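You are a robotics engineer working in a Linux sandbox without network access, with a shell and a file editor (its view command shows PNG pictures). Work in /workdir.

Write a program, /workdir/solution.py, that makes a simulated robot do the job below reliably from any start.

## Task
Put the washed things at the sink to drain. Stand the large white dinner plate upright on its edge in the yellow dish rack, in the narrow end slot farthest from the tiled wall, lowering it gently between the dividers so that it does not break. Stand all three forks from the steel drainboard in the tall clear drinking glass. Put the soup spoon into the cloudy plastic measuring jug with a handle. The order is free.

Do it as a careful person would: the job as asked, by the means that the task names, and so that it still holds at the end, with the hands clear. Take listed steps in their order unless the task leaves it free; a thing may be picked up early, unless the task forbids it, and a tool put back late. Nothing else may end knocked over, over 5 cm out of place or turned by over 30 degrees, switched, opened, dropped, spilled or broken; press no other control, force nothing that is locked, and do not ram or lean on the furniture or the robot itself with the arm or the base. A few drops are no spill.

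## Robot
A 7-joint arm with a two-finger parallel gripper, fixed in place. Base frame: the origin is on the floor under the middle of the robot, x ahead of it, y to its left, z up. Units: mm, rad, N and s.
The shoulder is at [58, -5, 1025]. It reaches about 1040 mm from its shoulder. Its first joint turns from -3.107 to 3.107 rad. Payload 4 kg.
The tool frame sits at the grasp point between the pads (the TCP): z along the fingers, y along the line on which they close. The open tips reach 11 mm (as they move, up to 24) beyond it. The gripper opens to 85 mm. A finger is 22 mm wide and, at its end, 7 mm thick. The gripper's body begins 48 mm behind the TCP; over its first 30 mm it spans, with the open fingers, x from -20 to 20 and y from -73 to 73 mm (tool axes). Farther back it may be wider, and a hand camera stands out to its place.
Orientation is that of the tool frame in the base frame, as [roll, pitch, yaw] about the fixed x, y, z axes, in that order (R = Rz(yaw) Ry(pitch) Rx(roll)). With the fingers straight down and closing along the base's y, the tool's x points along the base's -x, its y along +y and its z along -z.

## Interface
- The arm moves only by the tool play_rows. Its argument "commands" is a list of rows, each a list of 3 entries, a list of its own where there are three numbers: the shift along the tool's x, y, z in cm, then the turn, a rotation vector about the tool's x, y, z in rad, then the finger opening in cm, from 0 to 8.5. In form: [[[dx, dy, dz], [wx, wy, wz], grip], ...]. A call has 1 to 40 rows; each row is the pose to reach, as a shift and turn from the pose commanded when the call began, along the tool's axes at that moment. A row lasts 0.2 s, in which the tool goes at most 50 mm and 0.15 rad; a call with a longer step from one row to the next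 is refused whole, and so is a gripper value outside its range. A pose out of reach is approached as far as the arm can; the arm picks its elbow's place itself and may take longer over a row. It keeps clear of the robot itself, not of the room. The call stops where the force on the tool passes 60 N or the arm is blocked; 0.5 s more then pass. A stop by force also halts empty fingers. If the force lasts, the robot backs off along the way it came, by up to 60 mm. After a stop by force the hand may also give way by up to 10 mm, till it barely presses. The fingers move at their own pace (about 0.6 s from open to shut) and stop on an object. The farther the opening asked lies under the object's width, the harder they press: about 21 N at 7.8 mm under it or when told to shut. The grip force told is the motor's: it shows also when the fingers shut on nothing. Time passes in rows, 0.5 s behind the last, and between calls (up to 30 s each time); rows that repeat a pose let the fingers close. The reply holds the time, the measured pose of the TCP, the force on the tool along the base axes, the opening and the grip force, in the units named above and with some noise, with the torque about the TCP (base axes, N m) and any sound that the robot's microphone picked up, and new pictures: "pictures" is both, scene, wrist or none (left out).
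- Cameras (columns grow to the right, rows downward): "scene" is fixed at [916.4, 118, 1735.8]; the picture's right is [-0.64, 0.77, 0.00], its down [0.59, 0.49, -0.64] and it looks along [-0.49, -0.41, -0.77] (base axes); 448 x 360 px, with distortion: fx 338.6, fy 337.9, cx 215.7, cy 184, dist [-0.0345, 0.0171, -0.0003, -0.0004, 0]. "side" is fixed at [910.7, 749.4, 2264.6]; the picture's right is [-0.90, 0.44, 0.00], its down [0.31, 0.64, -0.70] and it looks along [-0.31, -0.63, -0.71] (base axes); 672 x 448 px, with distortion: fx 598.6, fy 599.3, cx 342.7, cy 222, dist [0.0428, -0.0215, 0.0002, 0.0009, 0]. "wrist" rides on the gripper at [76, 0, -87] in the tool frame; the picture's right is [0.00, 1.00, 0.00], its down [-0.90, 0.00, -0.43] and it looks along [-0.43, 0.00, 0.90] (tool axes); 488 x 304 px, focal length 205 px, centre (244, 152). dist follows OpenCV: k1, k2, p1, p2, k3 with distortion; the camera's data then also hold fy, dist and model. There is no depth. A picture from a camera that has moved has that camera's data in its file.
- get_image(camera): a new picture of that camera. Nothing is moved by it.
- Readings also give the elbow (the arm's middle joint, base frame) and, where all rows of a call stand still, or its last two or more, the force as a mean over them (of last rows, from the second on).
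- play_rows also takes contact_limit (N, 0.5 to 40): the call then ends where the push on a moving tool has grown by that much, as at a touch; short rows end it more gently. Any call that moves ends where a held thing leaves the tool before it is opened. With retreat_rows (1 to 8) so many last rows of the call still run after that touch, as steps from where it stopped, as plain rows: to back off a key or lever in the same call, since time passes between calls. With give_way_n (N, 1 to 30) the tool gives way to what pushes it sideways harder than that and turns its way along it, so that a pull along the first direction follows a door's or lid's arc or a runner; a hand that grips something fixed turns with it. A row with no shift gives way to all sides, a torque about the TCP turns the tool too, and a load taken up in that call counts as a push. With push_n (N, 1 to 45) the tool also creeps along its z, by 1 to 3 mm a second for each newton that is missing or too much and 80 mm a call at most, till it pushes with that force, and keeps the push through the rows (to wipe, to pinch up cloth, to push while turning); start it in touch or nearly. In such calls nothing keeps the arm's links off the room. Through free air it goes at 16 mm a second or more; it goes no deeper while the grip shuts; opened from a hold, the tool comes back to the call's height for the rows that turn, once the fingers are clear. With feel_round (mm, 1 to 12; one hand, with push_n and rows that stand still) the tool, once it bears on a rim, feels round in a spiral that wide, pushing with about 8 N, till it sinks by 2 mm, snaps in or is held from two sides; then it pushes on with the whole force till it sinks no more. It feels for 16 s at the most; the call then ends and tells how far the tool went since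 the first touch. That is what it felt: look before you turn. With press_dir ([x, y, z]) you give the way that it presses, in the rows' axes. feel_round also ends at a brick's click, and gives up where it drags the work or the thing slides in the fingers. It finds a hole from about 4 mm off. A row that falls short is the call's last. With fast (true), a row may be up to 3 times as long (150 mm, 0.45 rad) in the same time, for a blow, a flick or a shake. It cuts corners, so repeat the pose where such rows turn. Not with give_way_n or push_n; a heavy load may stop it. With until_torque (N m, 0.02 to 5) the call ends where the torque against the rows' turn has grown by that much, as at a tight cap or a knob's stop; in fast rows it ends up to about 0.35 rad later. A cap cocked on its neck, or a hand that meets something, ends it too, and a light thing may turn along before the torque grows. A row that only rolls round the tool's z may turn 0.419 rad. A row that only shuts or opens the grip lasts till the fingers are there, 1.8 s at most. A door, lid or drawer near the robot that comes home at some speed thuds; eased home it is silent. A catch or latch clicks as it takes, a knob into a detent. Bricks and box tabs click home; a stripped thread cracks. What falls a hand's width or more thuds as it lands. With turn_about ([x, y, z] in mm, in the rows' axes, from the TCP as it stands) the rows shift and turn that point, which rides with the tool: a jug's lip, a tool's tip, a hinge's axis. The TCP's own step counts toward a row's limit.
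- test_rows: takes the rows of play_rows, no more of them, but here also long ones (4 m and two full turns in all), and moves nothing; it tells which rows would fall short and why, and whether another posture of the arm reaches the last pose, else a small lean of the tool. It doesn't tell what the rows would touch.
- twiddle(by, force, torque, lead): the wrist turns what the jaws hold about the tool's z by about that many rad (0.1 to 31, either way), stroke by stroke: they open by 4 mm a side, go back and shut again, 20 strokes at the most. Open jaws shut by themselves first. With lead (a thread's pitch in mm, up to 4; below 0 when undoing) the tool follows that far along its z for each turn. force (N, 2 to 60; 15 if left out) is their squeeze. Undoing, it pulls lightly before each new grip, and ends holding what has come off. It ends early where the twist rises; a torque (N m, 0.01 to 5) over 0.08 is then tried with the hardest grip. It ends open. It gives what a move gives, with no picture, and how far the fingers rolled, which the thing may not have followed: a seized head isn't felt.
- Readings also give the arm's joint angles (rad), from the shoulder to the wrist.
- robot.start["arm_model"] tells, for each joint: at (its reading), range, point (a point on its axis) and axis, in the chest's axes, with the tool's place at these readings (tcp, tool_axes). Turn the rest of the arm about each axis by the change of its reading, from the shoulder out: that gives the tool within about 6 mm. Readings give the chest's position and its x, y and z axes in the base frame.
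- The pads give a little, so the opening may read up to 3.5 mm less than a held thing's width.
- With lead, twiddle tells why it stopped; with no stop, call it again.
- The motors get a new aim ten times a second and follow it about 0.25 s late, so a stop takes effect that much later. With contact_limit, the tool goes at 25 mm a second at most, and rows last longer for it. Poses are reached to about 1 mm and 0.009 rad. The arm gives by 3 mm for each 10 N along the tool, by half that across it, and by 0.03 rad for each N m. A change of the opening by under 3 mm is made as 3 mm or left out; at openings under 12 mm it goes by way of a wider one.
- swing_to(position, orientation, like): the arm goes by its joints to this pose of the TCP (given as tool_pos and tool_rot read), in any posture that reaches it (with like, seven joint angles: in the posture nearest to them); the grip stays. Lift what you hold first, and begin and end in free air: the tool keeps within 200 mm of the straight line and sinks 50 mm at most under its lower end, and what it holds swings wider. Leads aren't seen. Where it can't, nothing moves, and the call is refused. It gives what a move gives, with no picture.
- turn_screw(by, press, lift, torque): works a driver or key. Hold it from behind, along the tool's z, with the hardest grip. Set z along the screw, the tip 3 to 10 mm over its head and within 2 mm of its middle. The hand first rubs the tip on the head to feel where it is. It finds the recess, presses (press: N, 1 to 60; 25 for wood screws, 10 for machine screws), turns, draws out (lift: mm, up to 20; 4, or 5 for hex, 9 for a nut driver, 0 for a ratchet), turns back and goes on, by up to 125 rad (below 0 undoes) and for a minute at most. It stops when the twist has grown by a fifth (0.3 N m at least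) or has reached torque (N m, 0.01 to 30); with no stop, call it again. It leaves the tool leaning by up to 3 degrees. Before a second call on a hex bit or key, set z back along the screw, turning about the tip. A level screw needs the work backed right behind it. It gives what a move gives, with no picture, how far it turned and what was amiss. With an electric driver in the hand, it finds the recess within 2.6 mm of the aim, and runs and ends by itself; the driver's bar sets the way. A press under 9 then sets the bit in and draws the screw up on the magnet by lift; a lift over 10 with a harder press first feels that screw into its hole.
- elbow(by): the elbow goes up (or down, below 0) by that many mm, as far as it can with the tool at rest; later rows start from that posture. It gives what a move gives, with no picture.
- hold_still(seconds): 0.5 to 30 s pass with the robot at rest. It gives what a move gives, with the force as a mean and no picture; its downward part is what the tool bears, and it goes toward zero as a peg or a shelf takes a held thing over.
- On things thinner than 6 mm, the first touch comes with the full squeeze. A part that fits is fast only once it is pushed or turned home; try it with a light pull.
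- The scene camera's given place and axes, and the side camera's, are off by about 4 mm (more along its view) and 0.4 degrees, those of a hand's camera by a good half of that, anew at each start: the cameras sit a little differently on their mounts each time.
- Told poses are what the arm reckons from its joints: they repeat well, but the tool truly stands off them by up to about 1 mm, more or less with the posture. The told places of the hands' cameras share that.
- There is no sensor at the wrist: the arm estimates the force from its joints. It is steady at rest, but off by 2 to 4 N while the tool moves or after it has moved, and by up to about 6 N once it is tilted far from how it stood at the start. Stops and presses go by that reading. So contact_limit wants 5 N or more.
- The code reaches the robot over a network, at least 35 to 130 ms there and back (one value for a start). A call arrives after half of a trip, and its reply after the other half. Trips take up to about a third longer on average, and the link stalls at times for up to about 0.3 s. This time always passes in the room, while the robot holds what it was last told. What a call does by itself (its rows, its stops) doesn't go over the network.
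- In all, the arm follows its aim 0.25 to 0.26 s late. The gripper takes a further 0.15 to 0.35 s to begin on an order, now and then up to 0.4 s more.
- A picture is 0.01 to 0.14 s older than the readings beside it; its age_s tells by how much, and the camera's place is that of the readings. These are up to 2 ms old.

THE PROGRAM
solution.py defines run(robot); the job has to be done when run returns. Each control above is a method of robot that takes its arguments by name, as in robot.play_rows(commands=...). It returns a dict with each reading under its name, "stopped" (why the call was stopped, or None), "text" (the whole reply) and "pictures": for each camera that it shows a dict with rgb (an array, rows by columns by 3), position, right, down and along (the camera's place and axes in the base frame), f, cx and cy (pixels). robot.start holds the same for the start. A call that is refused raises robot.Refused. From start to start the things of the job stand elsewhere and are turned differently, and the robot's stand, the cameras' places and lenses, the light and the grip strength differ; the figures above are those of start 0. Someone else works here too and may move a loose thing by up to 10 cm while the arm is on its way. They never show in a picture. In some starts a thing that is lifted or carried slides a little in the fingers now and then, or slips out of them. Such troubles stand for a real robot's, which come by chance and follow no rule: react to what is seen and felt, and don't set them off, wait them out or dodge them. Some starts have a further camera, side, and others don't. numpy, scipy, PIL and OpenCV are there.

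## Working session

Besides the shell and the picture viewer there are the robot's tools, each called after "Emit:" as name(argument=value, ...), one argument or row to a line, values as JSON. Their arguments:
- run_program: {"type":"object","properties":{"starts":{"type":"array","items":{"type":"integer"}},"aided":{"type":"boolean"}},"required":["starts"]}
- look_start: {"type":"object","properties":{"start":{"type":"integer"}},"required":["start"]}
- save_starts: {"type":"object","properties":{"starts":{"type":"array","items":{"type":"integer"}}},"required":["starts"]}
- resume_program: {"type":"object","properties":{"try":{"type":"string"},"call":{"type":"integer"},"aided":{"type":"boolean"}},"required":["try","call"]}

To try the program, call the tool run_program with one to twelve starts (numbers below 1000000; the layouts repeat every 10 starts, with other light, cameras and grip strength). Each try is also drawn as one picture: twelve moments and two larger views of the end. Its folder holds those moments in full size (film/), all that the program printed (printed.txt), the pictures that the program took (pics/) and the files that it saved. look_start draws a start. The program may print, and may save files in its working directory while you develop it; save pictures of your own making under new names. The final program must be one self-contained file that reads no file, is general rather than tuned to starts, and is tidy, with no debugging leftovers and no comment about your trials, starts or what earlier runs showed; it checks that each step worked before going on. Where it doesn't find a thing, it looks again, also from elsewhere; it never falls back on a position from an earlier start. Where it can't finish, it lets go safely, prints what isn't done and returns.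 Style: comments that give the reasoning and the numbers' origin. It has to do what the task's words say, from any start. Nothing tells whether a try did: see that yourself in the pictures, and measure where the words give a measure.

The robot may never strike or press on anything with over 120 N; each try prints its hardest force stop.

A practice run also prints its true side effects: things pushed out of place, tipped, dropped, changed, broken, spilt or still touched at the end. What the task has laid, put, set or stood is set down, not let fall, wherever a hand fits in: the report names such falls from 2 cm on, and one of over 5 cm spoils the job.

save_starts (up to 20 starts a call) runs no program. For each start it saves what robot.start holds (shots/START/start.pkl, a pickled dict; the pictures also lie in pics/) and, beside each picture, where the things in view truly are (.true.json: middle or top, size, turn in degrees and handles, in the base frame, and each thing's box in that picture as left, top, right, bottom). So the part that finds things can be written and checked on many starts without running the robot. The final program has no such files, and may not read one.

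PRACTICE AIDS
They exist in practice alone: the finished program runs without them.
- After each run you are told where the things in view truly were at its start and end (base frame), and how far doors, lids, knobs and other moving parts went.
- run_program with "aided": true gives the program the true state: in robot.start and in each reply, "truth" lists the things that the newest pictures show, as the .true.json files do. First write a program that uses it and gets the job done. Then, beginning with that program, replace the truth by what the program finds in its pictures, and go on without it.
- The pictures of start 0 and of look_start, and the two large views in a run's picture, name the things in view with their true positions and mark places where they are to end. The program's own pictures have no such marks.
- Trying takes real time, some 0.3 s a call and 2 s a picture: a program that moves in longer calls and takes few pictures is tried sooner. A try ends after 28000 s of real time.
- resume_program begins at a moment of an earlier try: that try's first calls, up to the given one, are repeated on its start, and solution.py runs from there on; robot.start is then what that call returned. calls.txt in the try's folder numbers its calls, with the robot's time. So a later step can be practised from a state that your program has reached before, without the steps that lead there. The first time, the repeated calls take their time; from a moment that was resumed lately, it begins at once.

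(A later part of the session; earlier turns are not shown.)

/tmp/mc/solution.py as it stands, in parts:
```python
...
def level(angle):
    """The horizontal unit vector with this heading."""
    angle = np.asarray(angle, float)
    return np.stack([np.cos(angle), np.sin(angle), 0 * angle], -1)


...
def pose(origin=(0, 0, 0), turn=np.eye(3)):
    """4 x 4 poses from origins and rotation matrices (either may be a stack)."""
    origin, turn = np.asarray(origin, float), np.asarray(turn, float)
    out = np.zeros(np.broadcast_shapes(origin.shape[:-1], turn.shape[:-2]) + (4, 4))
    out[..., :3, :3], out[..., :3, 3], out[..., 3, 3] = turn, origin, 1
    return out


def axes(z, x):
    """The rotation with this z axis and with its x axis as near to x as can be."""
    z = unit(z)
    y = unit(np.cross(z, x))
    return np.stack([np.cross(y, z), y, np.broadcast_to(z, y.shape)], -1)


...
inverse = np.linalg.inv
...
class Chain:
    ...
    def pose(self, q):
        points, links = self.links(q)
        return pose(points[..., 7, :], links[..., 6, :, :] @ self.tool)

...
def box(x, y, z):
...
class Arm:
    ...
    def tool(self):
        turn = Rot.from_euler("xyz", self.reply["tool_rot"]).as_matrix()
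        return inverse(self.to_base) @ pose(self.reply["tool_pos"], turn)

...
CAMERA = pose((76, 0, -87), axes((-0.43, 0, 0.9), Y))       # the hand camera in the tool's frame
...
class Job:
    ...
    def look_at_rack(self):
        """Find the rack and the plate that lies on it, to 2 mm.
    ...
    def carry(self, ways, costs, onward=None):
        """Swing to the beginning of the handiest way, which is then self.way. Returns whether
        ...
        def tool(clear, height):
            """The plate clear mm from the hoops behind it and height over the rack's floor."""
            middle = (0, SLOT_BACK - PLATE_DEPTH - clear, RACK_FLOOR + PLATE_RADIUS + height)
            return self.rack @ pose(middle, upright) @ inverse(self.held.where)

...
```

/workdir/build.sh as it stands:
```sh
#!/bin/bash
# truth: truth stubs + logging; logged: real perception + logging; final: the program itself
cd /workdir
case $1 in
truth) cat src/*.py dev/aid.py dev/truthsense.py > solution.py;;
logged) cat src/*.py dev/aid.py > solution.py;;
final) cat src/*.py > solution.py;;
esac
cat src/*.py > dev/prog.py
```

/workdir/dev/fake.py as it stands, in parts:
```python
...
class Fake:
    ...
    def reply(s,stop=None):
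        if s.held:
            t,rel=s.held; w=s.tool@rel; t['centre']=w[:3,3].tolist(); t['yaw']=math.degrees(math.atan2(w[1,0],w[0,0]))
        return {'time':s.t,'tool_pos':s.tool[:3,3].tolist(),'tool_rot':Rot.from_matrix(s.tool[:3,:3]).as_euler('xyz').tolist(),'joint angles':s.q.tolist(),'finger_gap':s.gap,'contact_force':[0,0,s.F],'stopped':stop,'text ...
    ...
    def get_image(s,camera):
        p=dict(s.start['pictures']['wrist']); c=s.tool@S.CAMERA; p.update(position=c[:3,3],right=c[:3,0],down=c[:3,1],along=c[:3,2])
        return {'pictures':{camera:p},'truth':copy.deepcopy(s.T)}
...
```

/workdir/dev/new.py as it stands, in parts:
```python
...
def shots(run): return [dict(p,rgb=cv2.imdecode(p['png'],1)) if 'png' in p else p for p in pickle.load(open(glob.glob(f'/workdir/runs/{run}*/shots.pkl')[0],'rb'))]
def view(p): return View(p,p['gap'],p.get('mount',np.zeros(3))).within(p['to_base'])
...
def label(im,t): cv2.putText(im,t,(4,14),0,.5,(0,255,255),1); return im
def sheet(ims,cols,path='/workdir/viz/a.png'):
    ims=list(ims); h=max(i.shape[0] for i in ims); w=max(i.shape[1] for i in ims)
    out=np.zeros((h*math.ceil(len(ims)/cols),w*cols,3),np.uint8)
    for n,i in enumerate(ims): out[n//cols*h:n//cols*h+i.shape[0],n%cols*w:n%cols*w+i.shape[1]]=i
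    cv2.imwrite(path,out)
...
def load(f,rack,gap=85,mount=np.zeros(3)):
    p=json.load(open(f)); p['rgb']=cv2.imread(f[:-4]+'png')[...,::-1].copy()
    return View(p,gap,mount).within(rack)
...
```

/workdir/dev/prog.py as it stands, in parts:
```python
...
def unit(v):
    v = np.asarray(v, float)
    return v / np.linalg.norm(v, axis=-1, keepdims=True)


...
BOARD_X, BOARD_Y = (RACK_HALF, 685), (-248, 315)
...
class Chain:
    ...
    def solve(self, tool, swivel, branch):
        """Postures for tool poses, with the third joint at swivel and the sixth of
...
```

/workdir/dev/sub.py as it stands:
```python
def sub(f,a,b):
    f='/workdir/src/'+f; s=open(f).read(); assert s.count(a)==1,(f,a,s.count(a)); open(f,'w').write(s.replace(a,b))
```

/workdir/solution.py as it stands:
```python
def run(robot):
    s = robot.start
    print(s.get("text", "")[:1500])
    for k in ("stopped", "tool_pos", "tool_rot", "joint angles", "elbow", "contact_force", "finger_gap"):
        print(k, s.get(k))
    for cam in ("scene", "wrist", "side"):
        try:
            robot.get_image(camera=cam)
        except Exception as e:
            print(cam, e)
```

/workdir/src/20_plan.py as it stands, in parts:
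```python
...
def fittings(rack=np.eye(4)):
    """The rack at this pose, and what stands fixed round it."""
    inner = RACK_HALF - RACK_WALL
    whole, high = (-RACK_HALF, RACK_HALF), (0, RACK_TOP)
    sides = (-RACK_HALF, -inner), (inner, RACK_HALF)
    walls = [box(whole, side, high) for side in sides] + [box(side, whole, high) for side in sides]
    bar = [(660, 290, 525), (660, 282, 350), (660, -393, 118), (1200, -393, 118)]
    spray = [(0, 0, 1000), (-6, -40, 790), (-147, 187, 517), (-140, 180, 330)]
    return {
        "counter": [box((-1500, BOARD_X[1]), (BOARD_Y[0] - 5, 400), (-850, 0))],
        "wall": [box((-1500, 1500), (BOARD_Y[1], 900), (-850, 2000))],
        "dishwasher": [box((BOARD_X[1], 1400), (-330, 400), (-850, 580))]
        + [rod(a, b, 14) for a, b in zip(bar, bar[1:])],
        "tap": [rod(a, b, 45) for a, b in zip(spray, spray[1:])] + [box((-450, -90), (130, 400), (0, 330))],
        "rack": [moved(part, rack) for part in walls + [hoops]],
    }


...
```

View /workdir/viz/a.png

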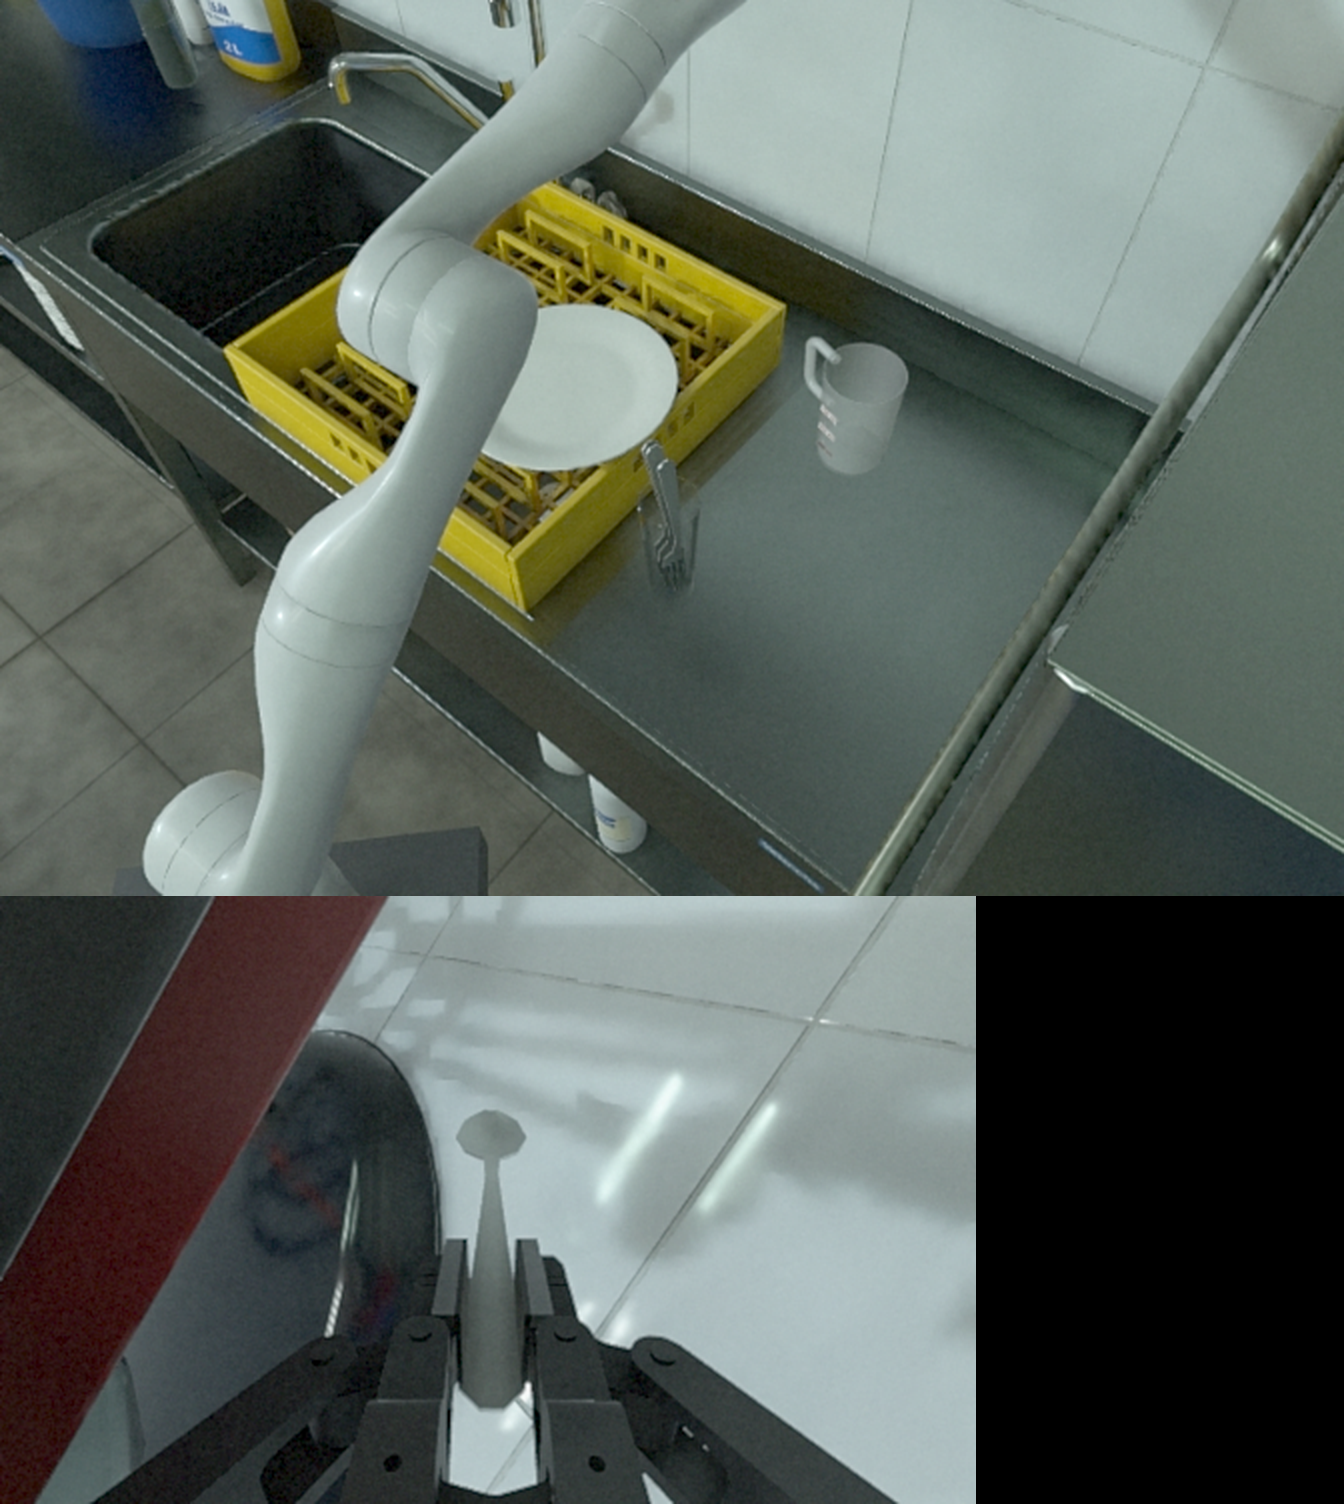

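```bash
cd /workdir && cat src/40_view.py | sed -n 1,75p; sed -n 1,80p dev/aid.py; cat dev/new.py; cat dev/fake.py | head -70
```

```text
# --------------------------------------------------------------------------
# Pictures
# --------------------------------------------------------------------------

CAMERA = pose((76, 0, -87), axes((-0.43, 0, 0.9), Y))       # the hand camera in the tool's frame


def blur(image, sigma):
    return cv2.GaussianBlur(image, (0, 0), sigma)


def sample(image, pixels):
    """An image's values between its pixels; zero outside it."""
    flat = np.asarray(pixels, np.float32).reshape(-1, 2)
    rows = np.zeros((len(flat) // 1024 + 1, 1024, 2), np.float32)
    rows.reshape(-1, 2)[:len(flat)] = flat
    values = cv2.remap(image, rows, None, cv2.INTER_LINEAR).reshape((-1,) + image.shape[2:])
    return values[:len(flat)].reshape(pixels.shape[:-1] + image.shape[2:])


def edge_field(rgb):
    """For each pixel, how clear an edge it lies on and which way that runs.

    Steel and glass show now brighter and now darker than their ground, so the field
    holds the gradient with its angle doubled: a step either way and a thin line all
    count alike. It is scaled by the gradients nearby and by the grain, so that a faint
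    edge on a smooth ground counts nearly as much as a strong one."""
    image = blur(np.sqrt(rgb + 4), 0.6)
    across, down = (cv2.Scharr(image, -1, *order) for order in ((1, 0), (0, 1)))
    parts = np.stack([across ** 2 - down ** 2, 2 * across * down, across ** 2 + down ** 2], -1).sum(2)
    parts = blur(parts, 0.7)
    grain = np.percentile(parts[..., 2], 25)
    return 1.4 * parts[..., :2] / (parts[..., 2] + blur(parts[..., 2], 3) + 2 * grain + 1e-3)[..., None]


SLANTS = 16


def line_field(rgb):
    """For each of SLANTS directions and each pixel, how clear a faint line or step runs there.

    The glass's outline is often weaker than the grain. Filters drawn out along the line
    (4 pixels by 0.65) bring it out; a strong edge counts no more than a faint, sure one."""
    image = np.sqrt(rgb + 4).mean(2)
    y, x = np.mgrid[-12:13, -12:13]
    energies = []
    for cos, sin, _ in level(np.arange(SLANTS) * math.pi / SLANTS):
        along, across = (x * cos + y * sin) / 4, (y * cos - x * sin) / 0.65
        bell = np.exp(-(along ** 2 + across ** 2) / 2)
        kernels = across * bell, (across ** 2 - np.average(across ** 2, weights=bell)) * bell
        energies.append(sum(cv2.filter2D(image, -1, kernel / np.linalg.norm(kernel)) ** 2 for kernel in kernels))
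    field = np.array(energies)
    field /= field + 4 * np.median(field[:, ::3, ::3]) + 1e-6
    return 1.5 * (field - blur(field.mean(0), 4))


class View:
    """A picture with its camera's pose. For the hand camera, gap is the fingers' opening
    and mount the shift, in the tool's frame, from its told to its true place."""

    def __init__(self, picture, gap=None, mount=np.zeros(3)):
        self.picture, self.gap = picture, gap
        self.rgb = picture["rgb"].astype(np.float32)
        self.focal = np.array([picture["f"], picture.get("fy", picture["f"])])
        # Pixel k spans k to k + 1 in the told model, so its middle is half a pixel on.
        self.centre = np.array([picture["cx"], picture["cy"]]) - 0.5
        self.dist = picture.get("dist")
        self.camera = pose(picture["position"], axes(picture["along"], picture["right"]))
        self.tool = self.camera @ inverse(CAMERA)
        self.camera = shifted(self.camera, self.tool[:3, :3] @ mount)
        self.edges, self.lines = edge_field(self.rgb), line_field(self.rgb)
        self.clear = np.zeros(self.rgb.shape[:2], np.float32)       # 1 where nothing known hides the view
        self.clear[2:-2, 2:-2] = 1
        if gap is not None:
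            self.clear[-10:] = 0        # the palm

# ======== development logging (not part of the final program)
import pickle,sys,time,traceback
def rack_truth(T):
    slot=[t for t in T if 'slot' in t['name']][0]
    R=turns(Z,math.radians(slot['yaw'])); c=np.array(slot['top'],float)+155.6*R[:,1]; c[2]=850
    return pose(c,R)
SHOTS=[]; RACK=[None]; JOB=[None]; SEEN={}; LOG=[]; NOW={}; LAST={}
def log(t,loud=False):
    t=f'[{LAST.get("calls",0)} t{LAST.get("time",0):.0f}] {t}'; LOG.append(t)
    if loud: print(t)
def truths(T,rack,name):
    out=[]
    for t in T or ():
        if name in t['name'] and 'centre' in t:
            c=place(inverse(rack),[t['centre']])[0]; yaw=math.radians(t.get('yaw',0))-math.atan2(rack[1,0],rack[0,0])
            out.append((c,yaw,t))
    return out
def versus(thing,where=None):
    """believed minus true middle, from the newest pictures that show it"""
    job=JOB[0]; where=thing.where if where is None else where; n=thing.kind.name.split()[-1]
    mid=place(where,[{'plate':(0,0,-14),'glass':(0,0,75),'jug':(27.5,0,65)}.get(n,(0,0,7.4))])[0]
    best=None
    for p in SHOTS[-1:-12:-1]:
        for c,yaw,t in truths(p['truth'],job.arm.to_base,n):
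            if best is None or np.linalg.norm(mid-c)<np.linalg.norm(best[0])-20: best=(mid-c,yaw,t)
    if best is None: return f'{n} {mid.round()}'
    d=(math.degrees(math.atan2(where[1,0],where[0,0])-best[1])+180)%360-180
    return f'{thing.kind.name} {mid.round()} err {best[0].round(1)}'+(f' {d:.1f}deg' if n in('fork','spoon') and mid[2]<20 else f' tilt {best[2]["tilt"]}')
def logged(robot):
    class L:
        start=robot.start; Refused=robot.Refused; last=robot.start; calls=0
        def __getattr__(s,k):
            f=getattr(robot,k)
            def g(**kw):
                L.calls+=1; LAST['calls']=L.calls
                fr=sys._getframe(1); names=[]
                while fr is not None:
                    if 'self' in fr.f_locals and isinstance(fr.f_locals['self'],Job) and fr.f_code.co_name not in ('work','move','carry','persist','clear_board','__init__','wrapped','look','<listcomp>'): names.append(f'{fr.f_code.co_name}')
                    fr=fr.f_back
                tag='/'.join(names[::-1])
                try: r=f(**kw)
                except robot.Refused as e:
                    log(f'{tag} REFUSED {str(e)[:40]} {np.round(L.last["joint angles"],2)} {np.round(kw.get("like",0),2)}'); raise
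                job=JOB[0]
                if k=='get_image':
                    p=dict(r['pictures'][kw['camera']])
                    p.update(truth=r.get('truth'),cam=kw['camera'],gap=L.last['finger_gap'],call=L.calls,tool_pos=L.last['tool_pos'],tool_rot=L.last['tool_rot'],tag=tag)
                    if job: p.update(to_base=job.arm.to_base,held=job.held and (job.held.kind.name,job.held.where),stowed={v.name:n for v,n in job.stowed.items()},mount=job.arm.mount,
                                     vessels={v.name:w for v,w in job.vessels.items()},pieces=[(x.kind.name,x.where) for x in job.pieces],plate=job.plate)
                    SHOTS.append(p); r['pictures'][kw['camera']]['truth']=r.get('truth')
                    if job and r.get('truth'):
                        tool=inverse(RACK[0])@job.arm.to_base@job.arm.tool
                        for n in ('fork','spoon','glass','jug','plate','rack'):
                            for c,yaw,t in truths(r['truth'],RACK[0],n):
                                if job.held and n in job.held.kind.name and np.linalg.norm(c-place(tool@job.held.where,[(0,0,0)])[0])<30: continue
                                if not any(np.linalg.norm(c-o)<(2.5 if c[2]<90 or n=='plate' else 15) for o in SEEN.get(n,[])):
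                                    SEEN.setdefault(n,[]).append(c); log(f'     TRUE {n} {c.round()} yaw {round((math.degrees(yaw)+180)%360-180)} tilt {t["tilt"]} z {np.array(t["foot_top_z"])-850}')
                elif 'tool_pos' in r:
                    L.last=r; LAST['time']=r['time']
                    if r['stopped'] and 'feel_board' not in tag: log(f'{tag} STOP {r["stopped"][:50]} F {r["contact_force"]} z {r["tool_pos"][2]-850:.1f} gap {r["finger_gap"]}')
                    if 'sound' in r['text'] or 'heard' in r['text']: log(f'{tag} SOUND {[l for l in r["text"].split(chr(10)) if "sound" in l or "heard" in l]}',True)
                return r
            return g
    return L()
def instrument():
    G=globals()
    def scored(name):
        f=G[name]
        def w(*a,**k):
            r=f(*a,**k); caller=sys._getframe(1).f_code.co_name
            if caller in('check_place','stow','take_plate','rack_plate','locate','look_at_rack','check_seat'):
                th=r[0]
                if name=='refit_rack': log(f'  {caller} rack {r[1]:.2f} '+(f'err {(inverse(RACK[0])@JOB[0].arm.to_base@th)[:2,3].round(1)} ' if RACK[0] is not None else '')+f'shift {th[:2,3].round(1)} mount {JOB[0].arm.mount.round(1)}')
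                else: log(f'  {caller} {name if caller=="locate" else ""} {r[1]:.2f} '+versus(th,JOB[0].arm.tool@th.where if name=='refit_held' else None)+(f' slid {np.linalg.norm(place(th.where,[95*X])-place(a[1].where,[95*X])):.0f} gap {JOB[0].arm.gap:.1f}' if name=='refit_held' else ''))
            return r
        G[name]=w
    for n in ('fit','refit_held','refit_vessel','find_vessel','find_plate','refit_rack'): scored(n)
    fp=G['find_pieces']
    def pieces(views):
"""helpers for runs of the perceiving program"""
import sys,pickle,glob; sys.path.insert(0,'/workdir/dev')
import numpy as np,cv2,math
import prog as S
from prog import *
np.set_printoptions(suppress=True,linewidth=200,precision=2)
def shots(run): return [dict(p,rgb=cv2.imdecode(p['png'],1)) if 'png' in p else p for p in pickle.load(open(glob.glob(f'/workdir/runs/{run}*/shots.pkl')[0],'rb'))]
def view(p): return View(p,p['gap'],p.get('mount',np.zeros(3))).within(p['to_base'])
def show(v,k=2,gain=None):
    im=v.rgb*(gain or 110/max(np.median(v.rgb),20)*0.7)
    return cv2.resize(np.clip(im,0,255).astype(np.uint8)[...,::-1],None,fx=k,fy=k,interpolation=cv2.INTER_CUBIC)
def draw(im,v,name,where,k=2):
    sh=SHAPES[name](where,v.eye); m,c=v.evidence(*sh)
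    for (x,y),a,b in zip((v.pixels(sh[0])+.5)*k,m,c): cv2.circle(im,(int(x),int(y)),1,(255,0,0) if b<.5 else (0,255,0) if a>.4 else (0,0,255),-1)
    return im
def label(im,t): cv2.putText(im,t,(4,14),0,.5,(0,255,255),1); return im
def sheet(ims,cols,path='/workdir/viz/a.png'):
    ims=list(ims); h=max(i.shape[0] for i in ims); w=max(i.shape[1] for i in ims)
    out=np.zeros((h*math.ceil(len(ims)/cols),w*cols,3),np.uint8)
    for n,i in enumerate(ims): out[n//cols*h:n//cols*h+i.shape[0],n%cols*w:n%cols*w+i.shape[1]]=i
    cv2.imwrite(path,out)
import json,os
def pics(run):
    """pictures of an unlogged run: {number: picture}, and the calls"""
    d=glob.glob(f'/workdir/runs/{run}*')[0]; out={}
    for f in sorted(glob.glob(d+'/pics/*_wrist.json')):
        out[int(os.path.basename(f).split('_')[0])]=f
    calls=[l.split() for l in open(d+'/calls.txt')]
    return dict(sorted(out.items())),calls
def load(f,rack,gap=85,mount=np.zeros(3)):
    p=json.load(open(f)); p['rgb']=cv2.imread(f[:-4]+'png')[...,::-1].copy()
    return View(p,gap,mount).within(rack)
def rackat(x,y): return pose((x,y,850),turns(Z,math.radians(-135)))
"""A kinematic stand-in for the robot, to catch plain errors offline."""
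import sys,pickle,copy,numpy as np,math
sys.path.insert(0,'/workdir')
import solution as S
from layouts import truth
from scipy.spatial.transform import Rotation as Rot
class Fake:
    class Refused(Exception): pass
    def __init__(s,n):
        s.start=pickle.load(open(f'/workdir/shots/{n}/start.pkl','rb')); s.T=copy.deepcopy(truth(n)); s.start['truth']=s.T
        s.chain=S.Chain(s.start,np.eye(4)); s.q=np.array(s.start['joint angles']); s.tool=S.pose(s.start['tool_pos'],Rot.from_euler('xyz',s.start['tool_rot']).as_matrix())
        s.gap=85; s.t=0; s.held=None; s.F=0
    def reply(s,stop=None):
        if s.held:
            t,rel=s.held; w=s.tool@rel; t['centre']=w[:3,3].tolist(); t['yaw']=math.degrees(math.atan2(w[1,0],w[0,0]))
        return {'time':s.t,'tool_pos':s.tool[:3,3].tolist(),'tool_rot':Rot.from_matrix(s.tool[:3,:3]).as_euler('xyz').tolist(),'joint angles':s.q.tolist(),'finger_gap':s.gap,'contact_force':[0,0,s.F],'stopped':stop,'text':'','grip_force':0}
    def play_rows(s,commands,**o):
        first=s.tool; stop=None
        for d,w,g in commands:
            s.tool=first@S.pose(np.array(d)*10,Rot.from_rotvec(w).as_matrix()); s.t+=.2
            low=S.place(s.tool,[(a*11,b*(s.gap/2+7),S.finger_tip(s.gap)) for a in(1,-1) for b in (1,-1)])[:,2].min()
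            if s.gap==0 and len(commands)>15 and low<862 and o.get('contact_limit')==5: stop='touch'; break
            if low<850 and 'contact_limit' in o: stop='touch'; break
        q,sp=s.chain.solve(s.tool,s.q[2],np.sign(s.q[5])); assert sp>0,(q,sp); s.q=q
        if g==0 and not s.held and (s.tool[2,3]>1010 or s.gap==0):
            s.gap=0
            d=s.tool[:3,3]-first[:3,3]
            if 'push_n' in o:
                t=min((t for t in s.T if 'fork' in t['name'] or 'spoon' in t['name']),key=lambda t:s.dist(t,first)); t['centre']=(t['centre']+d*(1,1,0)).tolist(); print('RAKED',d.round())
        elif g==0 and not s.held:
            t=min((t for t in s.T if any(k in t['name'] for k in('fork','spoon','plate'))),key=lambda t:s.dist(t,s.tool) if 'plate' not in t['name'] else abs(np.linalg.norm(t['centre']-s.tool[:3,3])-114)*3+30)
            rel=S.inverse(s.tool)@S.pose(t['centre'],S.turns(S.Z,math.radians(t['yaw']))); s.held=(t,rel)
            s.gap=5 if 'plate' in t['name'] else 2*S.profile(S.FORK,S.inverse(rel)[0,3])[0]
        elif g>0:
            if s.held and s.held[0]['centre'][2]<875: s.held[0]['centre'][2]=857
            s.held=None; s.gap=g*10
        s.F=5 if s.held and 'plate' in s.held[0]['name'] and s.tool[2,3]<1095 else 0
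        return s.reply(stop)
    def dist(s,t,tool):
        d=90*S.level(math.radians(t['yaw'])); return S.rod(t['centre']-d,t['centre']+d,0)(S.place(tool,[22*S.Z]))[0]
    def hold_still(s,seconds): return s.reply()
    def swing_to(s,position,orientation,like):
        s.t+=np.abs(s.q-like).max()/.33; s.q=np.array(like); s.tool=S.pose(position,Rot.from_euler('xyz',orientation).as_matrix()); return s.reply()
    def get_image(s,camera):
        p=dict(s.start['pictures']['wrist']); c=s.tool@S.CAMERA; p.update(position=c[:3,3],right=c[:3,0],down=c[:3,1],along=c[:3,2])
        return {'pictures':{camera:p},'truth':copy.deepcopy(s.T)}
if __name__=='__main__':
    import os; os.chdir('/workdir'); f=Fake(int(sys.argv[1])); os.makedirs(f'/tmp/f{sys.argv[1]}',exist_ok=True); os.chdir(f'/tmp/f{sys.argv[1]}'); S.run(f); os.remove('shots.pkl')
```

```bash
cd /workdir && cat > dev/overhead.py <<'EOF'

import pickle
def run(robot):
    np.set_printoptions(suppress=True,linewidth=200)
    job=Job(robot); arm=job.arm; job.look_at_rack()
    job.planner.obstacles['ceiling']=[box((-1500,1500),(-200,900),(740,2000))]
    rng=np.random.default_rng(3); shots=[]
    for eye,aim in [((330,-60,520),(330,315,900)),((100,-100,500),(330,315,900)),((520,-80,500),(330,315,900)),((330,0,560),(330,60,1500)),((100,-60,520),(-100,315,950)),((300,-100,540),(300,-700,1300)),((200,-150,540),(-700,-500,900)),((420,-150,560),(1200,-500,900))]:
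        eyes=np.array(eye)+rng.normal(size=(400,3))*40
        gaze=pose(CAMERA[:3,3],axes((-0.25,0,0.98),X))
        tools=pose(eyes,axes(np.array(aim)-eyes,level(rng.uniform(0,6.3,400))+0.01*Z))@inverse(gaze)
        if not job.carry(tools[:,None],np.zeros(400)): print('no',eye); continue
        r=robot.get_image(camera='wrist'); p=dict(r['pictures']['wrist']); p.update(gap=arm.gap,to_base=arm.to_base,mount=arm.mount,truth=r.get('truth')); shots.append(p)
        print(eye,arm.tool[:3,3].round(),arm.reply['stopped'])
        for t in r.get('truth') or ():
            if not any(k in t['name'] for k in('fork','spoon','plate','glass','jug','slot')): print('   ',t)
    pickle.dump(shots,open('shots.pkl','wb'))
EOF
cat src/*.py dev/overhead.py > solution.py
```

```text
(no output)
```

Emit:
run_program(
  starts=[7],
  aided=true,
)

```text
start 7: the program ran to its end; ended at 64 s after 44 calls; force stops 0; side effects: none; picture: runs/027_start7/film.png
truly, at the start (base frame, mm): dinner plate middle [558.0, -248.0, 945.0], turned -135.0 degrees; dish rack's front slot top [545.0, -81.0, 861.0], turned -135.0 degrees; fork middle [335.0, -629.0, 857.0], turned -66.0 degrees; tall glass middle [351.0, -343.0, 925.0], turned 8.0 degrees; fork middle [427.0, -441.0, 857.0], turned 76.0 degrees; fork middle [227.0, -437.0, 857.0], turned -135.0 degrees; soup spoon middle [183.0, -390.0, 857.0], turned -135.0 degrees; measuring jug middle [534.0, -558.0, 915.0], turned -153.0 degrees
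truly, at the end (base frame, mm): dinner plate middle [558.0, -248.0, 945.0], turned -135.0 degrees; dish rack's front slot top [545.0, -81.0, 861.0], turned -135.0 degrees; fork middle [335.0, -629.0, 857.0], turned -66.0 degrees; tall glass middle [351.0, -343.0, 925.0], turned 8.0 degrees; fork middle [427.0, -441.0, 857.0], turned 76.0 degrees; fork middle [227.0, -437.0, 857.0], turned -135.0 degrees; soup spoon middle [183.0, -390.0, 857.0], turned -135.0 degrees; measuring jug middle [534.0, -558.0, 915.0], turned -153.0 degrees
truly, parts that move: spray gun lever turns from 0 (shut) to 11 (open) degrees: -0 at the start, -0 to -0 on the way, -0 at the end; mixer tap lever turns from 0 (shut) to 48 (open) degrees: 0 at the start, 0 to 0 on the way, 0 at the end
(330, -60, 520) [409. -41. 678.] None
(100, -100, 500) [191. -72. 664.] None
    {'name': 'spray hose', 'centre': [762.0, -185.0, 1506.0], 'corners': [[895.0, -213.0, 1382.0], [895.0, -213.0, 1382.0], [634.0, -158.0, 1638.0], [634.0, -158.0, 1638.0]], 'top_z': 1638.0}
no (520, -80, 500)
no (330, 0, 560)
(100, -60, 520) [  35. -119.  644.] None
    {'name': 'spray hose', 'centre': [762.0, -185.0, 1506.0], 'corners': [[895.0, -213.0, 1382.0], [895.0, -213.0, 1382.0], [634.0, -158.0, 1638.0], [634.0, -158.0, 1638.0]], 'top_z': 1638.0}
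    {'name': 'spray gun lever', 'centre': [863.0, -222.0, 1258.0], 'handles': [[856.0, -223.0, 1284.0]], 'moves': 'turns', 'axis': [-0.17, 0.98, -0.02], 'pivot': [881.0, -220.0, 1209.0], 'now': -0.0, 'shut_open': [0.0, 11.0]}
    {'name': 'spray gun', 'centre': [897.0, -216.0, 1282.0], 'size': [48.0, 48.0, 195.0], 'yaw': -135.0, 'tilt': 2, 'foot_top_z': [1184.0, 1380.0]}
no (300, -100, 540)
(200, -150, 540) [  60. -180.  590.] None
    {'name': 'spray hose', 'centre': [762.0, -185.0, 1506.0], 'corners': [[895.0, -213.0, 1382.0], [895.0, -213.0, 1382.0], [634.0, -158.0, 1638.0], [634.0, -158.0, 1638.0]], 'top_z': 1638.0}
    {'name': 'spray gun lever', 'centre': [863.0, -222.0, 1258.0], 'handles': [[856.0, -223.0, 1284.0]], 'moves': 'turns', 'axis': [-0.17, 0.98, -0.02], 'pivot': [881.0, -220.0, 1209.0], 'now': -0.0, 'shut_open': [0.0, 11.0]}
(420, -150, 560) [ 518. -160.  661.] None
```

```bash
cd /workdir && cat > /tmp/o.py <<'EOF'
import sys; sys.path.insert(0,'/workdir/dev')
from new import *
S_=pickle.load(open('/workdir/runs/027_start7/shots.pkl','rb'))
ims=[]
for k,p in enumerate(S_):
    v=view(p); im=cv2.resize((255*(v.rgb/255)**0.6).astype(np.uint8)[...,::-1],None,fx=1.6,fy=1.6,interpolation=cv2.INTER_CUBIC)
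    print(k,v.eye.round(),v.camera[:3,:3].T.round(2).tolist())
    ims.append(label(im,str(k)))
sheet(ims,2)
EOF
python3 /tmp/o.py
```

```text
0 [410. -93. 574.] [[-0.95, -0.28, 0.12], [0.29, -0.71, 0.64], [-0.09, 0.65, 0.76]]
1 [ 164. -120.  562.] [[-0.96, 0.26, 0.13], [-0.11, -0.74, 0.67], [0.27, 0.62, 0.73]]
2 [  80. -161.  544.] [[-0.91, 0.02, -0.42], [-0.26, -0.81, 0.53], [-0.33, 0.58, 0.74]]
3 [135. -93. 576.] [[-0.46, 0.27, -0.85], [0.42, -0.77, -0.47], [-0.78, -0.58, 0.24]]
4 [461. -70. 616.] [[-0.14, 0.38, 0.91], [-0.71, -0.68, 0.18], [0.69, -0.62, 0.36]]
```

View /workdir/viz/a.png

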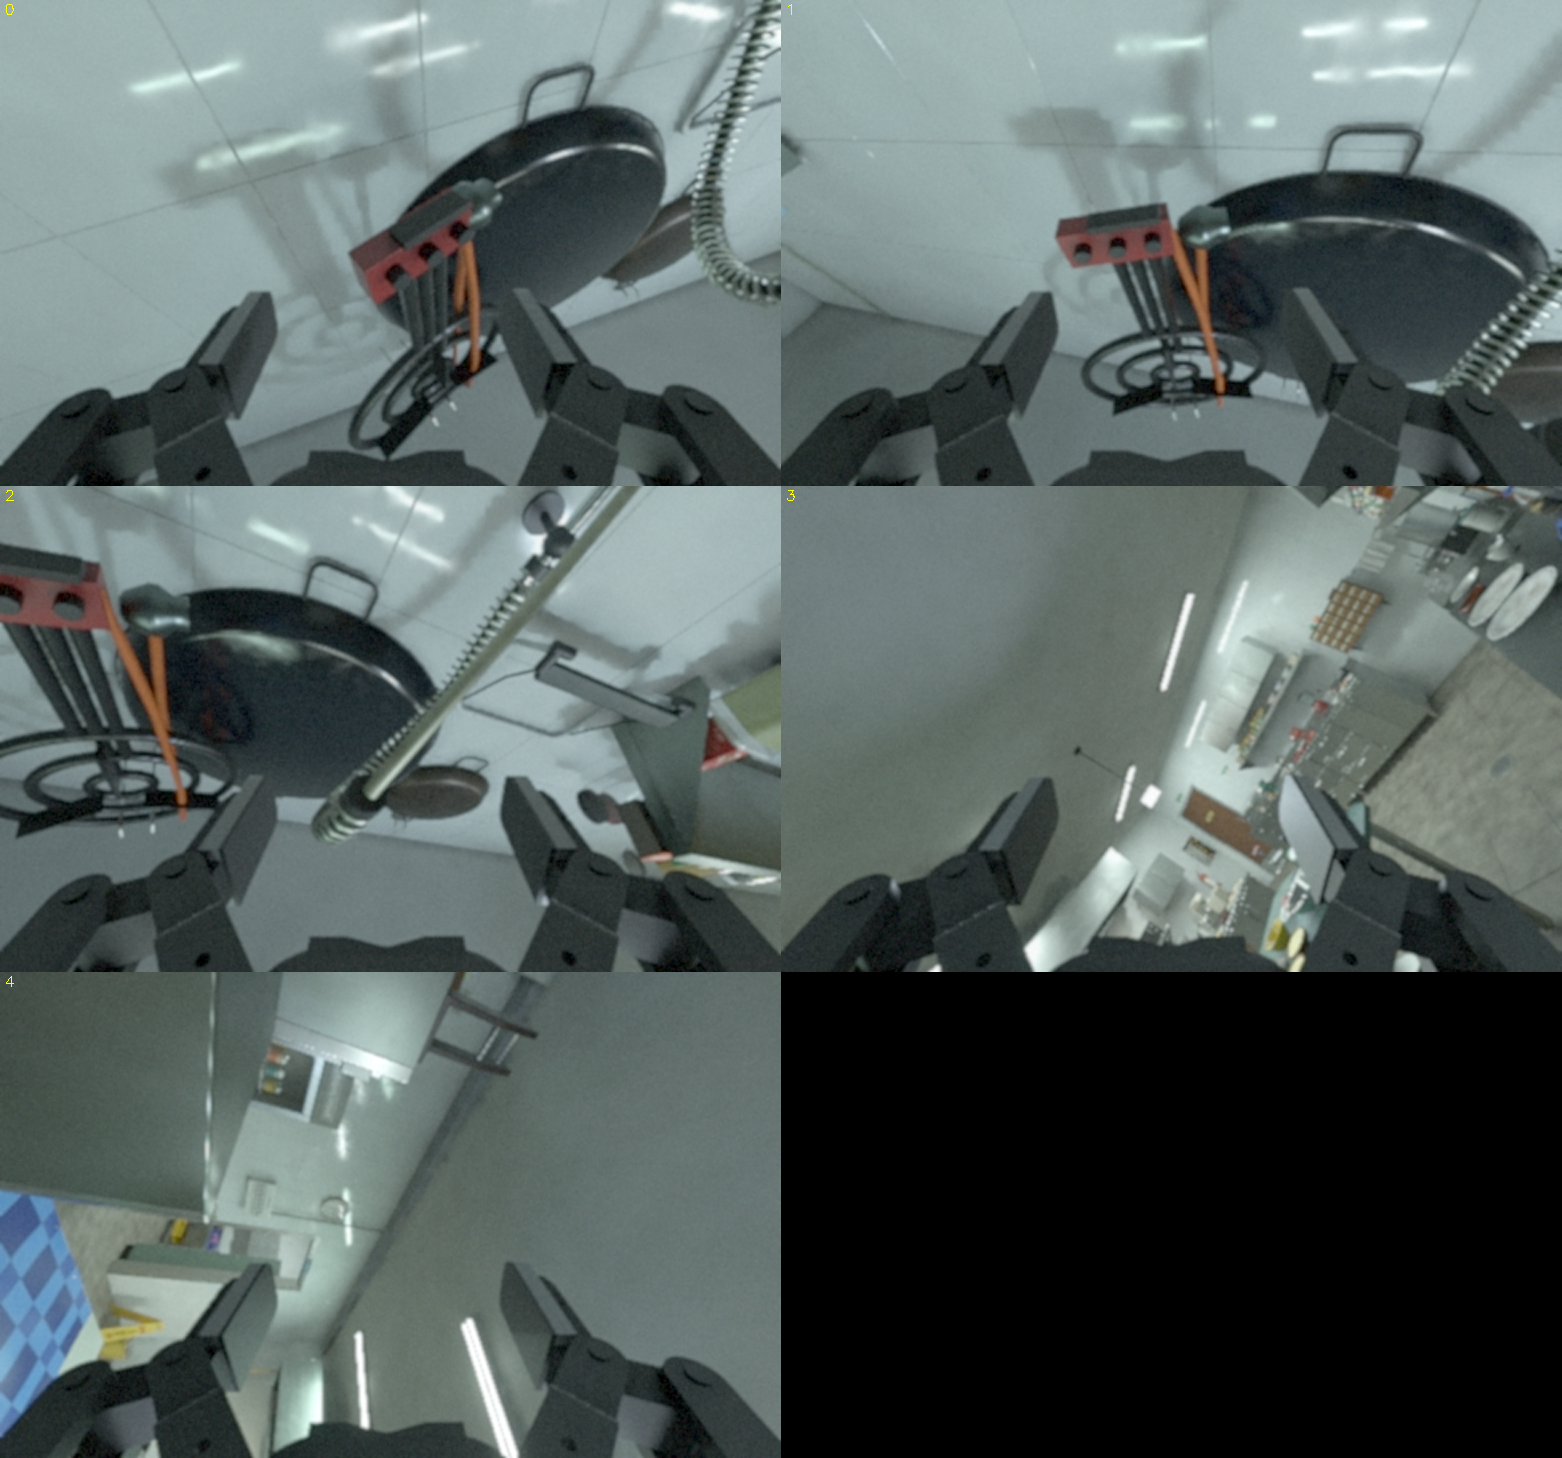

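```bash
cd /workdir && cat > /tmp/o.py <<'EOF'
import sys; sys.path.insert(0,'/workdir/dev')
from new import *
S_=pickle.load(open('/workdir/runs/027_start7/shots.pkl','rb')); V=[view(p) for p in S_]
def tri(*obs):
    A=np.zeros((3,3)); b=np.zeros(3); R=[]
    for k,x,y in obs:
        v=V[k]; d=unit(v.camera[:3,:3]@np.array([*((np.array([x,y])/1.6-0.5-v.centre)/v.focal),1])); M=np.eye(3)-np.outer(d,d); A+=M; b+=M@v.eye; R.append((M,v.eye))
    p=np.linalg.solve(A,b); return p.round(),[round(np.linalg.norm(M@(p-e))) for M,e in R]
print('box left top',tri((0,349,255),(1,277,221)))
print('box left bottom',tri((0,375,303),(1,292,266)))
print('box right top',tri((0,452,188),(1,386,204),(2,98,79)))
print('knob 3',tri((0,461,233),(1,372,242),(2,70,118)))
print('regulator',tri((0,480,200),(1,424,226),(2,155,124)))
print('pan handle',tri((0,560,73),(1,594,130),(2,343,81)))
print('pan rim',tri((0,570,146),(1,589,218),(2,310,156)))
EOF
python3 /tmp/o.py; cat dev/allfake.sh; cat dev/truthsense.py | head -50
```

```text
box left top (array([423., 129., 835.]), [0, 0])
box left bottom (array([412., 103., 895.]), [0, 0])
box right top (array([288., 176., 834.]), [3, 0, 3])
knob 3 (array([297., 131., 858.]), [1, 0, 1])
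regulator (array([244., 186., 878.]), [4, 0, 4])
pan handle (array([ 41., 340., 820.]), [1, 3, 2])
pan rim (array([ 48., 255., 902.]), [11, 17, 14])
export OMP_NUM_THREADS=1 OPENBLAS_NUM_THREADS=1
for s in "$@"; do echo $s; done | xargs -P2 -I{} sh -c 'python /workdir/dev/fake.py {} > /tmp/fake{}.txt 2>&1'
for s in "$@"; do echo "== $s: $(grep -hE '\] (TAKE |DRAG|LAY|SURVEY)|azimuth' /tmp/f$s/log.txt | sed -E 's/^\[[^]]*\] //; s/ cost.*//; s/ gap.*//; s/TAKE //; s/ +/ /g' | tr '\n' ';' | cut -c1-600)"; grep -v RAKED /tmp/fake$s.txt | sort | uniq -c | cut -c1-200|tail -8; done

# ---- truth stubs for the kinematic stand-in
STUB=True
line_field=lambda rgb:None
edge_field=lambda rgb:np.zeros(rgb.shape[:2]+(2,),'f4')
def first_rack(robot): return rack_truth(robot.start['truth'])
def _T(view,name): return truths(view.picture['truth'],RACK[0],name)
def find_mount(views): return np.zeros(3)
def refit_rack(views,rack): return rack,1
def find_vessel(views,vessel):
    for c,yaw,t in _T(views[-1],vessel.name): return Thing(vessel,pose(c*(1,1,0)+(27.5*level(yaw) if vessel is JUG else 0),turns(Z,yaw+math.pi))),1
def refit_vessel(views,thing): return find_vessel(views,thing.kind)
def find_pieces(views):
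    return [Thing(kind,pose(c*(1,1,0),turns(Z,yaw))) for kind in (FORK,SPOON) for c,yaw,t in _T(views[-1],kind.name) if -5<c[2]<20]
def find_plate(views):
    for c,yaw,t in _T(views[-1],'plate'):
        R=turns(Y,-math.radians(t['tilt'])); return Thing(PLATE,pose(c+14*R[:,2],R)),1
def fit(views,thing,steps,count=3): return thing,1
def refit_held(view,thing): return thing,1
def shown(view,thing): return 1
```

```bash
cd /workdir && python3 - <<'EOF'
import sys; sys.path.insert(0,'dev')
from sub import sub
sub('20_plan.py','''        "wall": [box((-1500, 1500), (BOARD_Y[1], 900), (-850, 2000))],
''','''        "wall": [box((-1500, 1500), (BOARD_Y[1], 900), (-850, 2000))],
        # A gas burner and pans hang at the wall from 815 mm up, and a shelf beyond the tap.
        "hung": [box((-1500, 1500), (50, 400), (800, 2000)), box((-1500, -280), (50, 400), (0, 2000))],
        # The robot's stand and a freezer behind it are no higher than this.
        "aisle": [box((-1500, 1500), (-1500, -420), (-850, 60))],
''')
EOF
./build.sh truth && time bash dev/allfake.sh 0 1 2 3 4 5 6 7 8 9
```

```text
== 0: SURVEY;fork [ 470. -130.] -177deg at x -3 lean 0 roll 0 slant 0.0;LAY_DOWN;fork [480. -18.] 113deg at x -54 lean 42 roll 0 slant 0.0;fork [552. 32.] -85deg at x -3 lean 0 roll 0 slant 0.3;LAY_DOWN;fork [505. -3.] 96deg at x -54 lean 42 roll 0 slant 0.0;fork [608. -65.] -87deg at x -3 lean 8 roll 8 slant 0.3;LAY_DOWN;fork [ 512. -133.] 6deg at x -54 lean 42 roll 0 slant 0.3;spoon [ 474. -192.] 0deg at x -23 lean 35 roll 0 slant 1.0;SURVEY; azimuth 227;
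      1 All done.
      1 [294 t341] END pictures 73 cpu 36
== 1: SURVEY;fork [371. 18.] -39deg at x -3 lean 0 roll 0 slant 0.0;LAY_DOWN;fork [461. -35.] -39deg at x -54 lean 42 roll 0 slant 0.4;fork [511. 117.] -83deg at x -5 lean 18 roll 0 slant 0.0;LAY_DOWN;fork [414. 23.] -30deg at x -55 lean 35 roll 0 slant 0.7;fork [609. -54.] 101deg at x 11 lean 9 roll 0 slant 0.3;LAY_DOWN;fork [438. 66.] 9deg at x -54 lean 42 roll 0 slant 0.0;spoon [ 431. -158.] 15deg at x 12 lean 0 roll 0 slant 0.0;LAY_DOWN;spoon [491. -31.] 6deg at x -24 lean 28 roll 0 slant 0.0;SURVEY; azimuth 227;
      1 All done.
      1 [300 t336] END pictures 77 cpu 45
== 2: SURVEY;fork [420. 161.] 56deg at x -54 lean 42 roll 0 slant 0.0;fork [ 467. -100.] 176deg at x -3 lean 0 roll 0 slant 0.0;LAY_DOWN;fork [451. 28.] 6deg at x -54 lean 42 roll 0 slant 0.0;fork [612. -96.] 87deg at x -3 lean 8 roll -8 slant 0.3;LAY_DOWN;fork [426. 25.] -17deg at x -54 lean 42 roll 0 slant 0.4;spoon [ 475. -192.] 0deg at x -3 lean 0 roll 0 slant 1.0;LAY_DOWN;spoon [476. 105.] 32deg at x -24 lean 28 roll 0 slant 0.0;SURVEY; azimuth 227;
      1 All done.
      1 [285 t328] END pictures 73 cpu 36
== 3: SURVEY;fork [593. 71.] 58deg at x -54 lean 42 roll 0 slant 0.0;fork [ 386. -129.] 1deg at x -3 lean 0 roll 0 slant 0.0;LAY_DOWN;fork [444. 121.] 120deg at x -55 lean 35 roll 0 slant 0.0;fork [477. -62.] 0deg at x -3 lean 0 roll 0 slant 0.0;LAY_DOWN;fork [443. 139.] 0deg at x -54 lean 42 roll 0 slant 0.0;spoon [ 480. -216.] 8deg at x -3 lean 0 roll 0 slant 1.0;LAY_DOWN;spoon [533. -89.] -26deg at x -24 lean 28 roll 0 slant 0.0;SURVEY; azimuth 227;
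      1 All done.
      1 [270 t292] END pictures 73 cpu 32
== 4: SURVEY;fork [584. 68.] 30deg at x -54 lean 42 roll 0 slant 0.0;fork [ 569. -158.] 12deg at x -54 lean 42 roll 0 slant 0.5;fork [421. 23.] -103deg at x -3 lean 0 roll 0 slant 0.0;LAY_DOWN;fork [ 527. -112.] -53deg at x -54 lean 42 roll 0 slant 0.6;spoon [ 353. -223.] 176deg at x -23 lean 35 roll 0 slant 1.0;SURVEY; azimuth 227;
      1 All done.
      1 [248 t281] END pictures 65 cpu 20
== 5: SURVEY;fork [477. 2.] 0deg at x -56 lean 28 roll 0 slant 0.0;fork [477. -63.] 0deg at x -3 lean 0 roll 0 slant 0.3;LAY_DOWN;fork [548. -21.] 45deg at x -54 lean 42 roll 0 slant 0.0;fork [ 634. -139.] -71deg at x -79 lean 9 roll 0 slant 0.4;LAY_DOWN;fork [516. -28.] -31deg at x -54 lean 42 roll 0 slant 0.4;spoon [ 474. -193.] 0deg at x -23 lean 35 roll 0 slant 1.0;SURVEY; azimuth 227;
      1 All done.
      1 [258 t279] END pictures 69 cpu 26
== 6: SURVEY;fork [554. 12.] -1deg at x -54 lean 42 roll 0 slant 0.0;fork [477. -62.] 0deg at x -54 lean 42 roll 0 slant 0.0;fork [ 477. -127.] 0deg at x -3 lean 0 roll 0 slant 0.0;LAY_DOWN;fork [425. -17.] -9deg at x -55 lean 35 roll 0 slant 0.0;spoon [ 474. -193.] 0deg at x -3 lean 0 roll 0 slant 1.0;LAY_DOWN;spoon [486. -75.] 17deg at x -24 lean 28 roll 0 slant 0.0;SURVEY; azimuth 227;
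      1 All done.
      1 [257 t284] END pictures 69 cpu 32
== 7: SURVEY;fork [536. 83.] 69deg at x -54 lean 42 roll 0 slant 0.0;fork [338. 16.] -149deg at x -3 lean 0 roll 0 slant 0.0;LAY_DOWN;fork [429. 43.] 3deg at x -55 lean 35 roll 0 slant 0.0;fork [ 477. -129.] 0deg at x -4 lean 9 roll 0 slant 0.1;LAY_DOWN;fork [521. -44.] -45deg at x -55 lean 35 roll 0 slant 0.3;spoon [ 474. -193.] 0deg at x -3 lean 0 roll 0 slant 1.0;LAY_DOWN;spoon [ 535. -106.] -39deg at x -24 lean 28 roll 0 slant 0.0;SURVEY; azimuth 227;
      1 All done.
      1 [293 t339] END pictures 73 cpu 48
== 8: SURVEY;fork [342. -22.] 178deg at x -56 lean 28 roll 0 slant 0.0;fork [431. -81.] -171deg at x -3 lean 0 roll 0 slant 0.0;LAY_DOWN;fork [425. -33.] 130deg at x -55 lean 35 roll 0 slant 0.0;fork [584. 146.] -142deg at x -5 lean 18 roll 0 slant 0.2;LAY_DOWN;fork [398. -12.] 136deg at x -55 lean 35 roll 0 slant 0.0;spoon [ 474. -193.] 0deg at x 12 lean 0 roll 0 slant 1.0;LAY_DOWN;spoon [488. -32.] 14deg at x -24 lean 28 roll 0 slant 0.0;SURVEY; azimuth 227;
      1 All done.
      1 [286 t319] END pictures 73 cpu 62
== 9: SURVEY;fork [ 511. -129.] 9deg at x -56 lean 28 roll 0 slant 0.0;fork [375. 131.] 144deg at x -3 lean 0 roll 0 slant 0.3;LAY_DOWN;fork [441. 111.] 3deg at x -54 lean 42 roll 0 slant 0.0;fork [618. 182.] 100deg at x -1 lean 23 roll -15 slant 0.3;LAY_DOWN;fork [551. 182.] 99deg at x -55 lean 35 roll 0 slant 0.3;spoon [ 474. -193.] 0deg at x -24 lean 28 roll 0 slant 1.0;SURVEY; azimuth 227;
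      1 All done.
      1 [271 t307] END pictures 69 cpu 38
real	3m16.278s
user	6m18.928s
sys	0m6.981s
```

```bash
cd /workdir && python3 - <<'EOF'
import sys; sys.path.insert(0,'dev')
from sub import sub
sub('20_plan.py','''        # A gas burner and pans hang at the wall from 815 mm up, and a shelf beyond the tap.
''','''        # A gas burner and pans hang at the wall from 815 mm up, and more beyond the tap.
''')
sub('20_plan.py','''        # The robot's stand and a freezer behind it are no higher than this.
''','''        # Nothing is to be done low down round the robot's stand, so the arm keeps out of there.
''')
EOF
./build.sh final && cp solution.py old/final_v3.py && rm -rf old/src_v3 && cp -r src old/src_v3 && awk 'length>120' solution.py; python3 -m pyflakes solution.py 2>&1 | head; python3 -c "import ast;ast.parse(open('solution.py').read())"; grep -n -i -E "open\(|pickle|truth|debug" solution.py
```

```text
python3.13: No module named pyflakes
```

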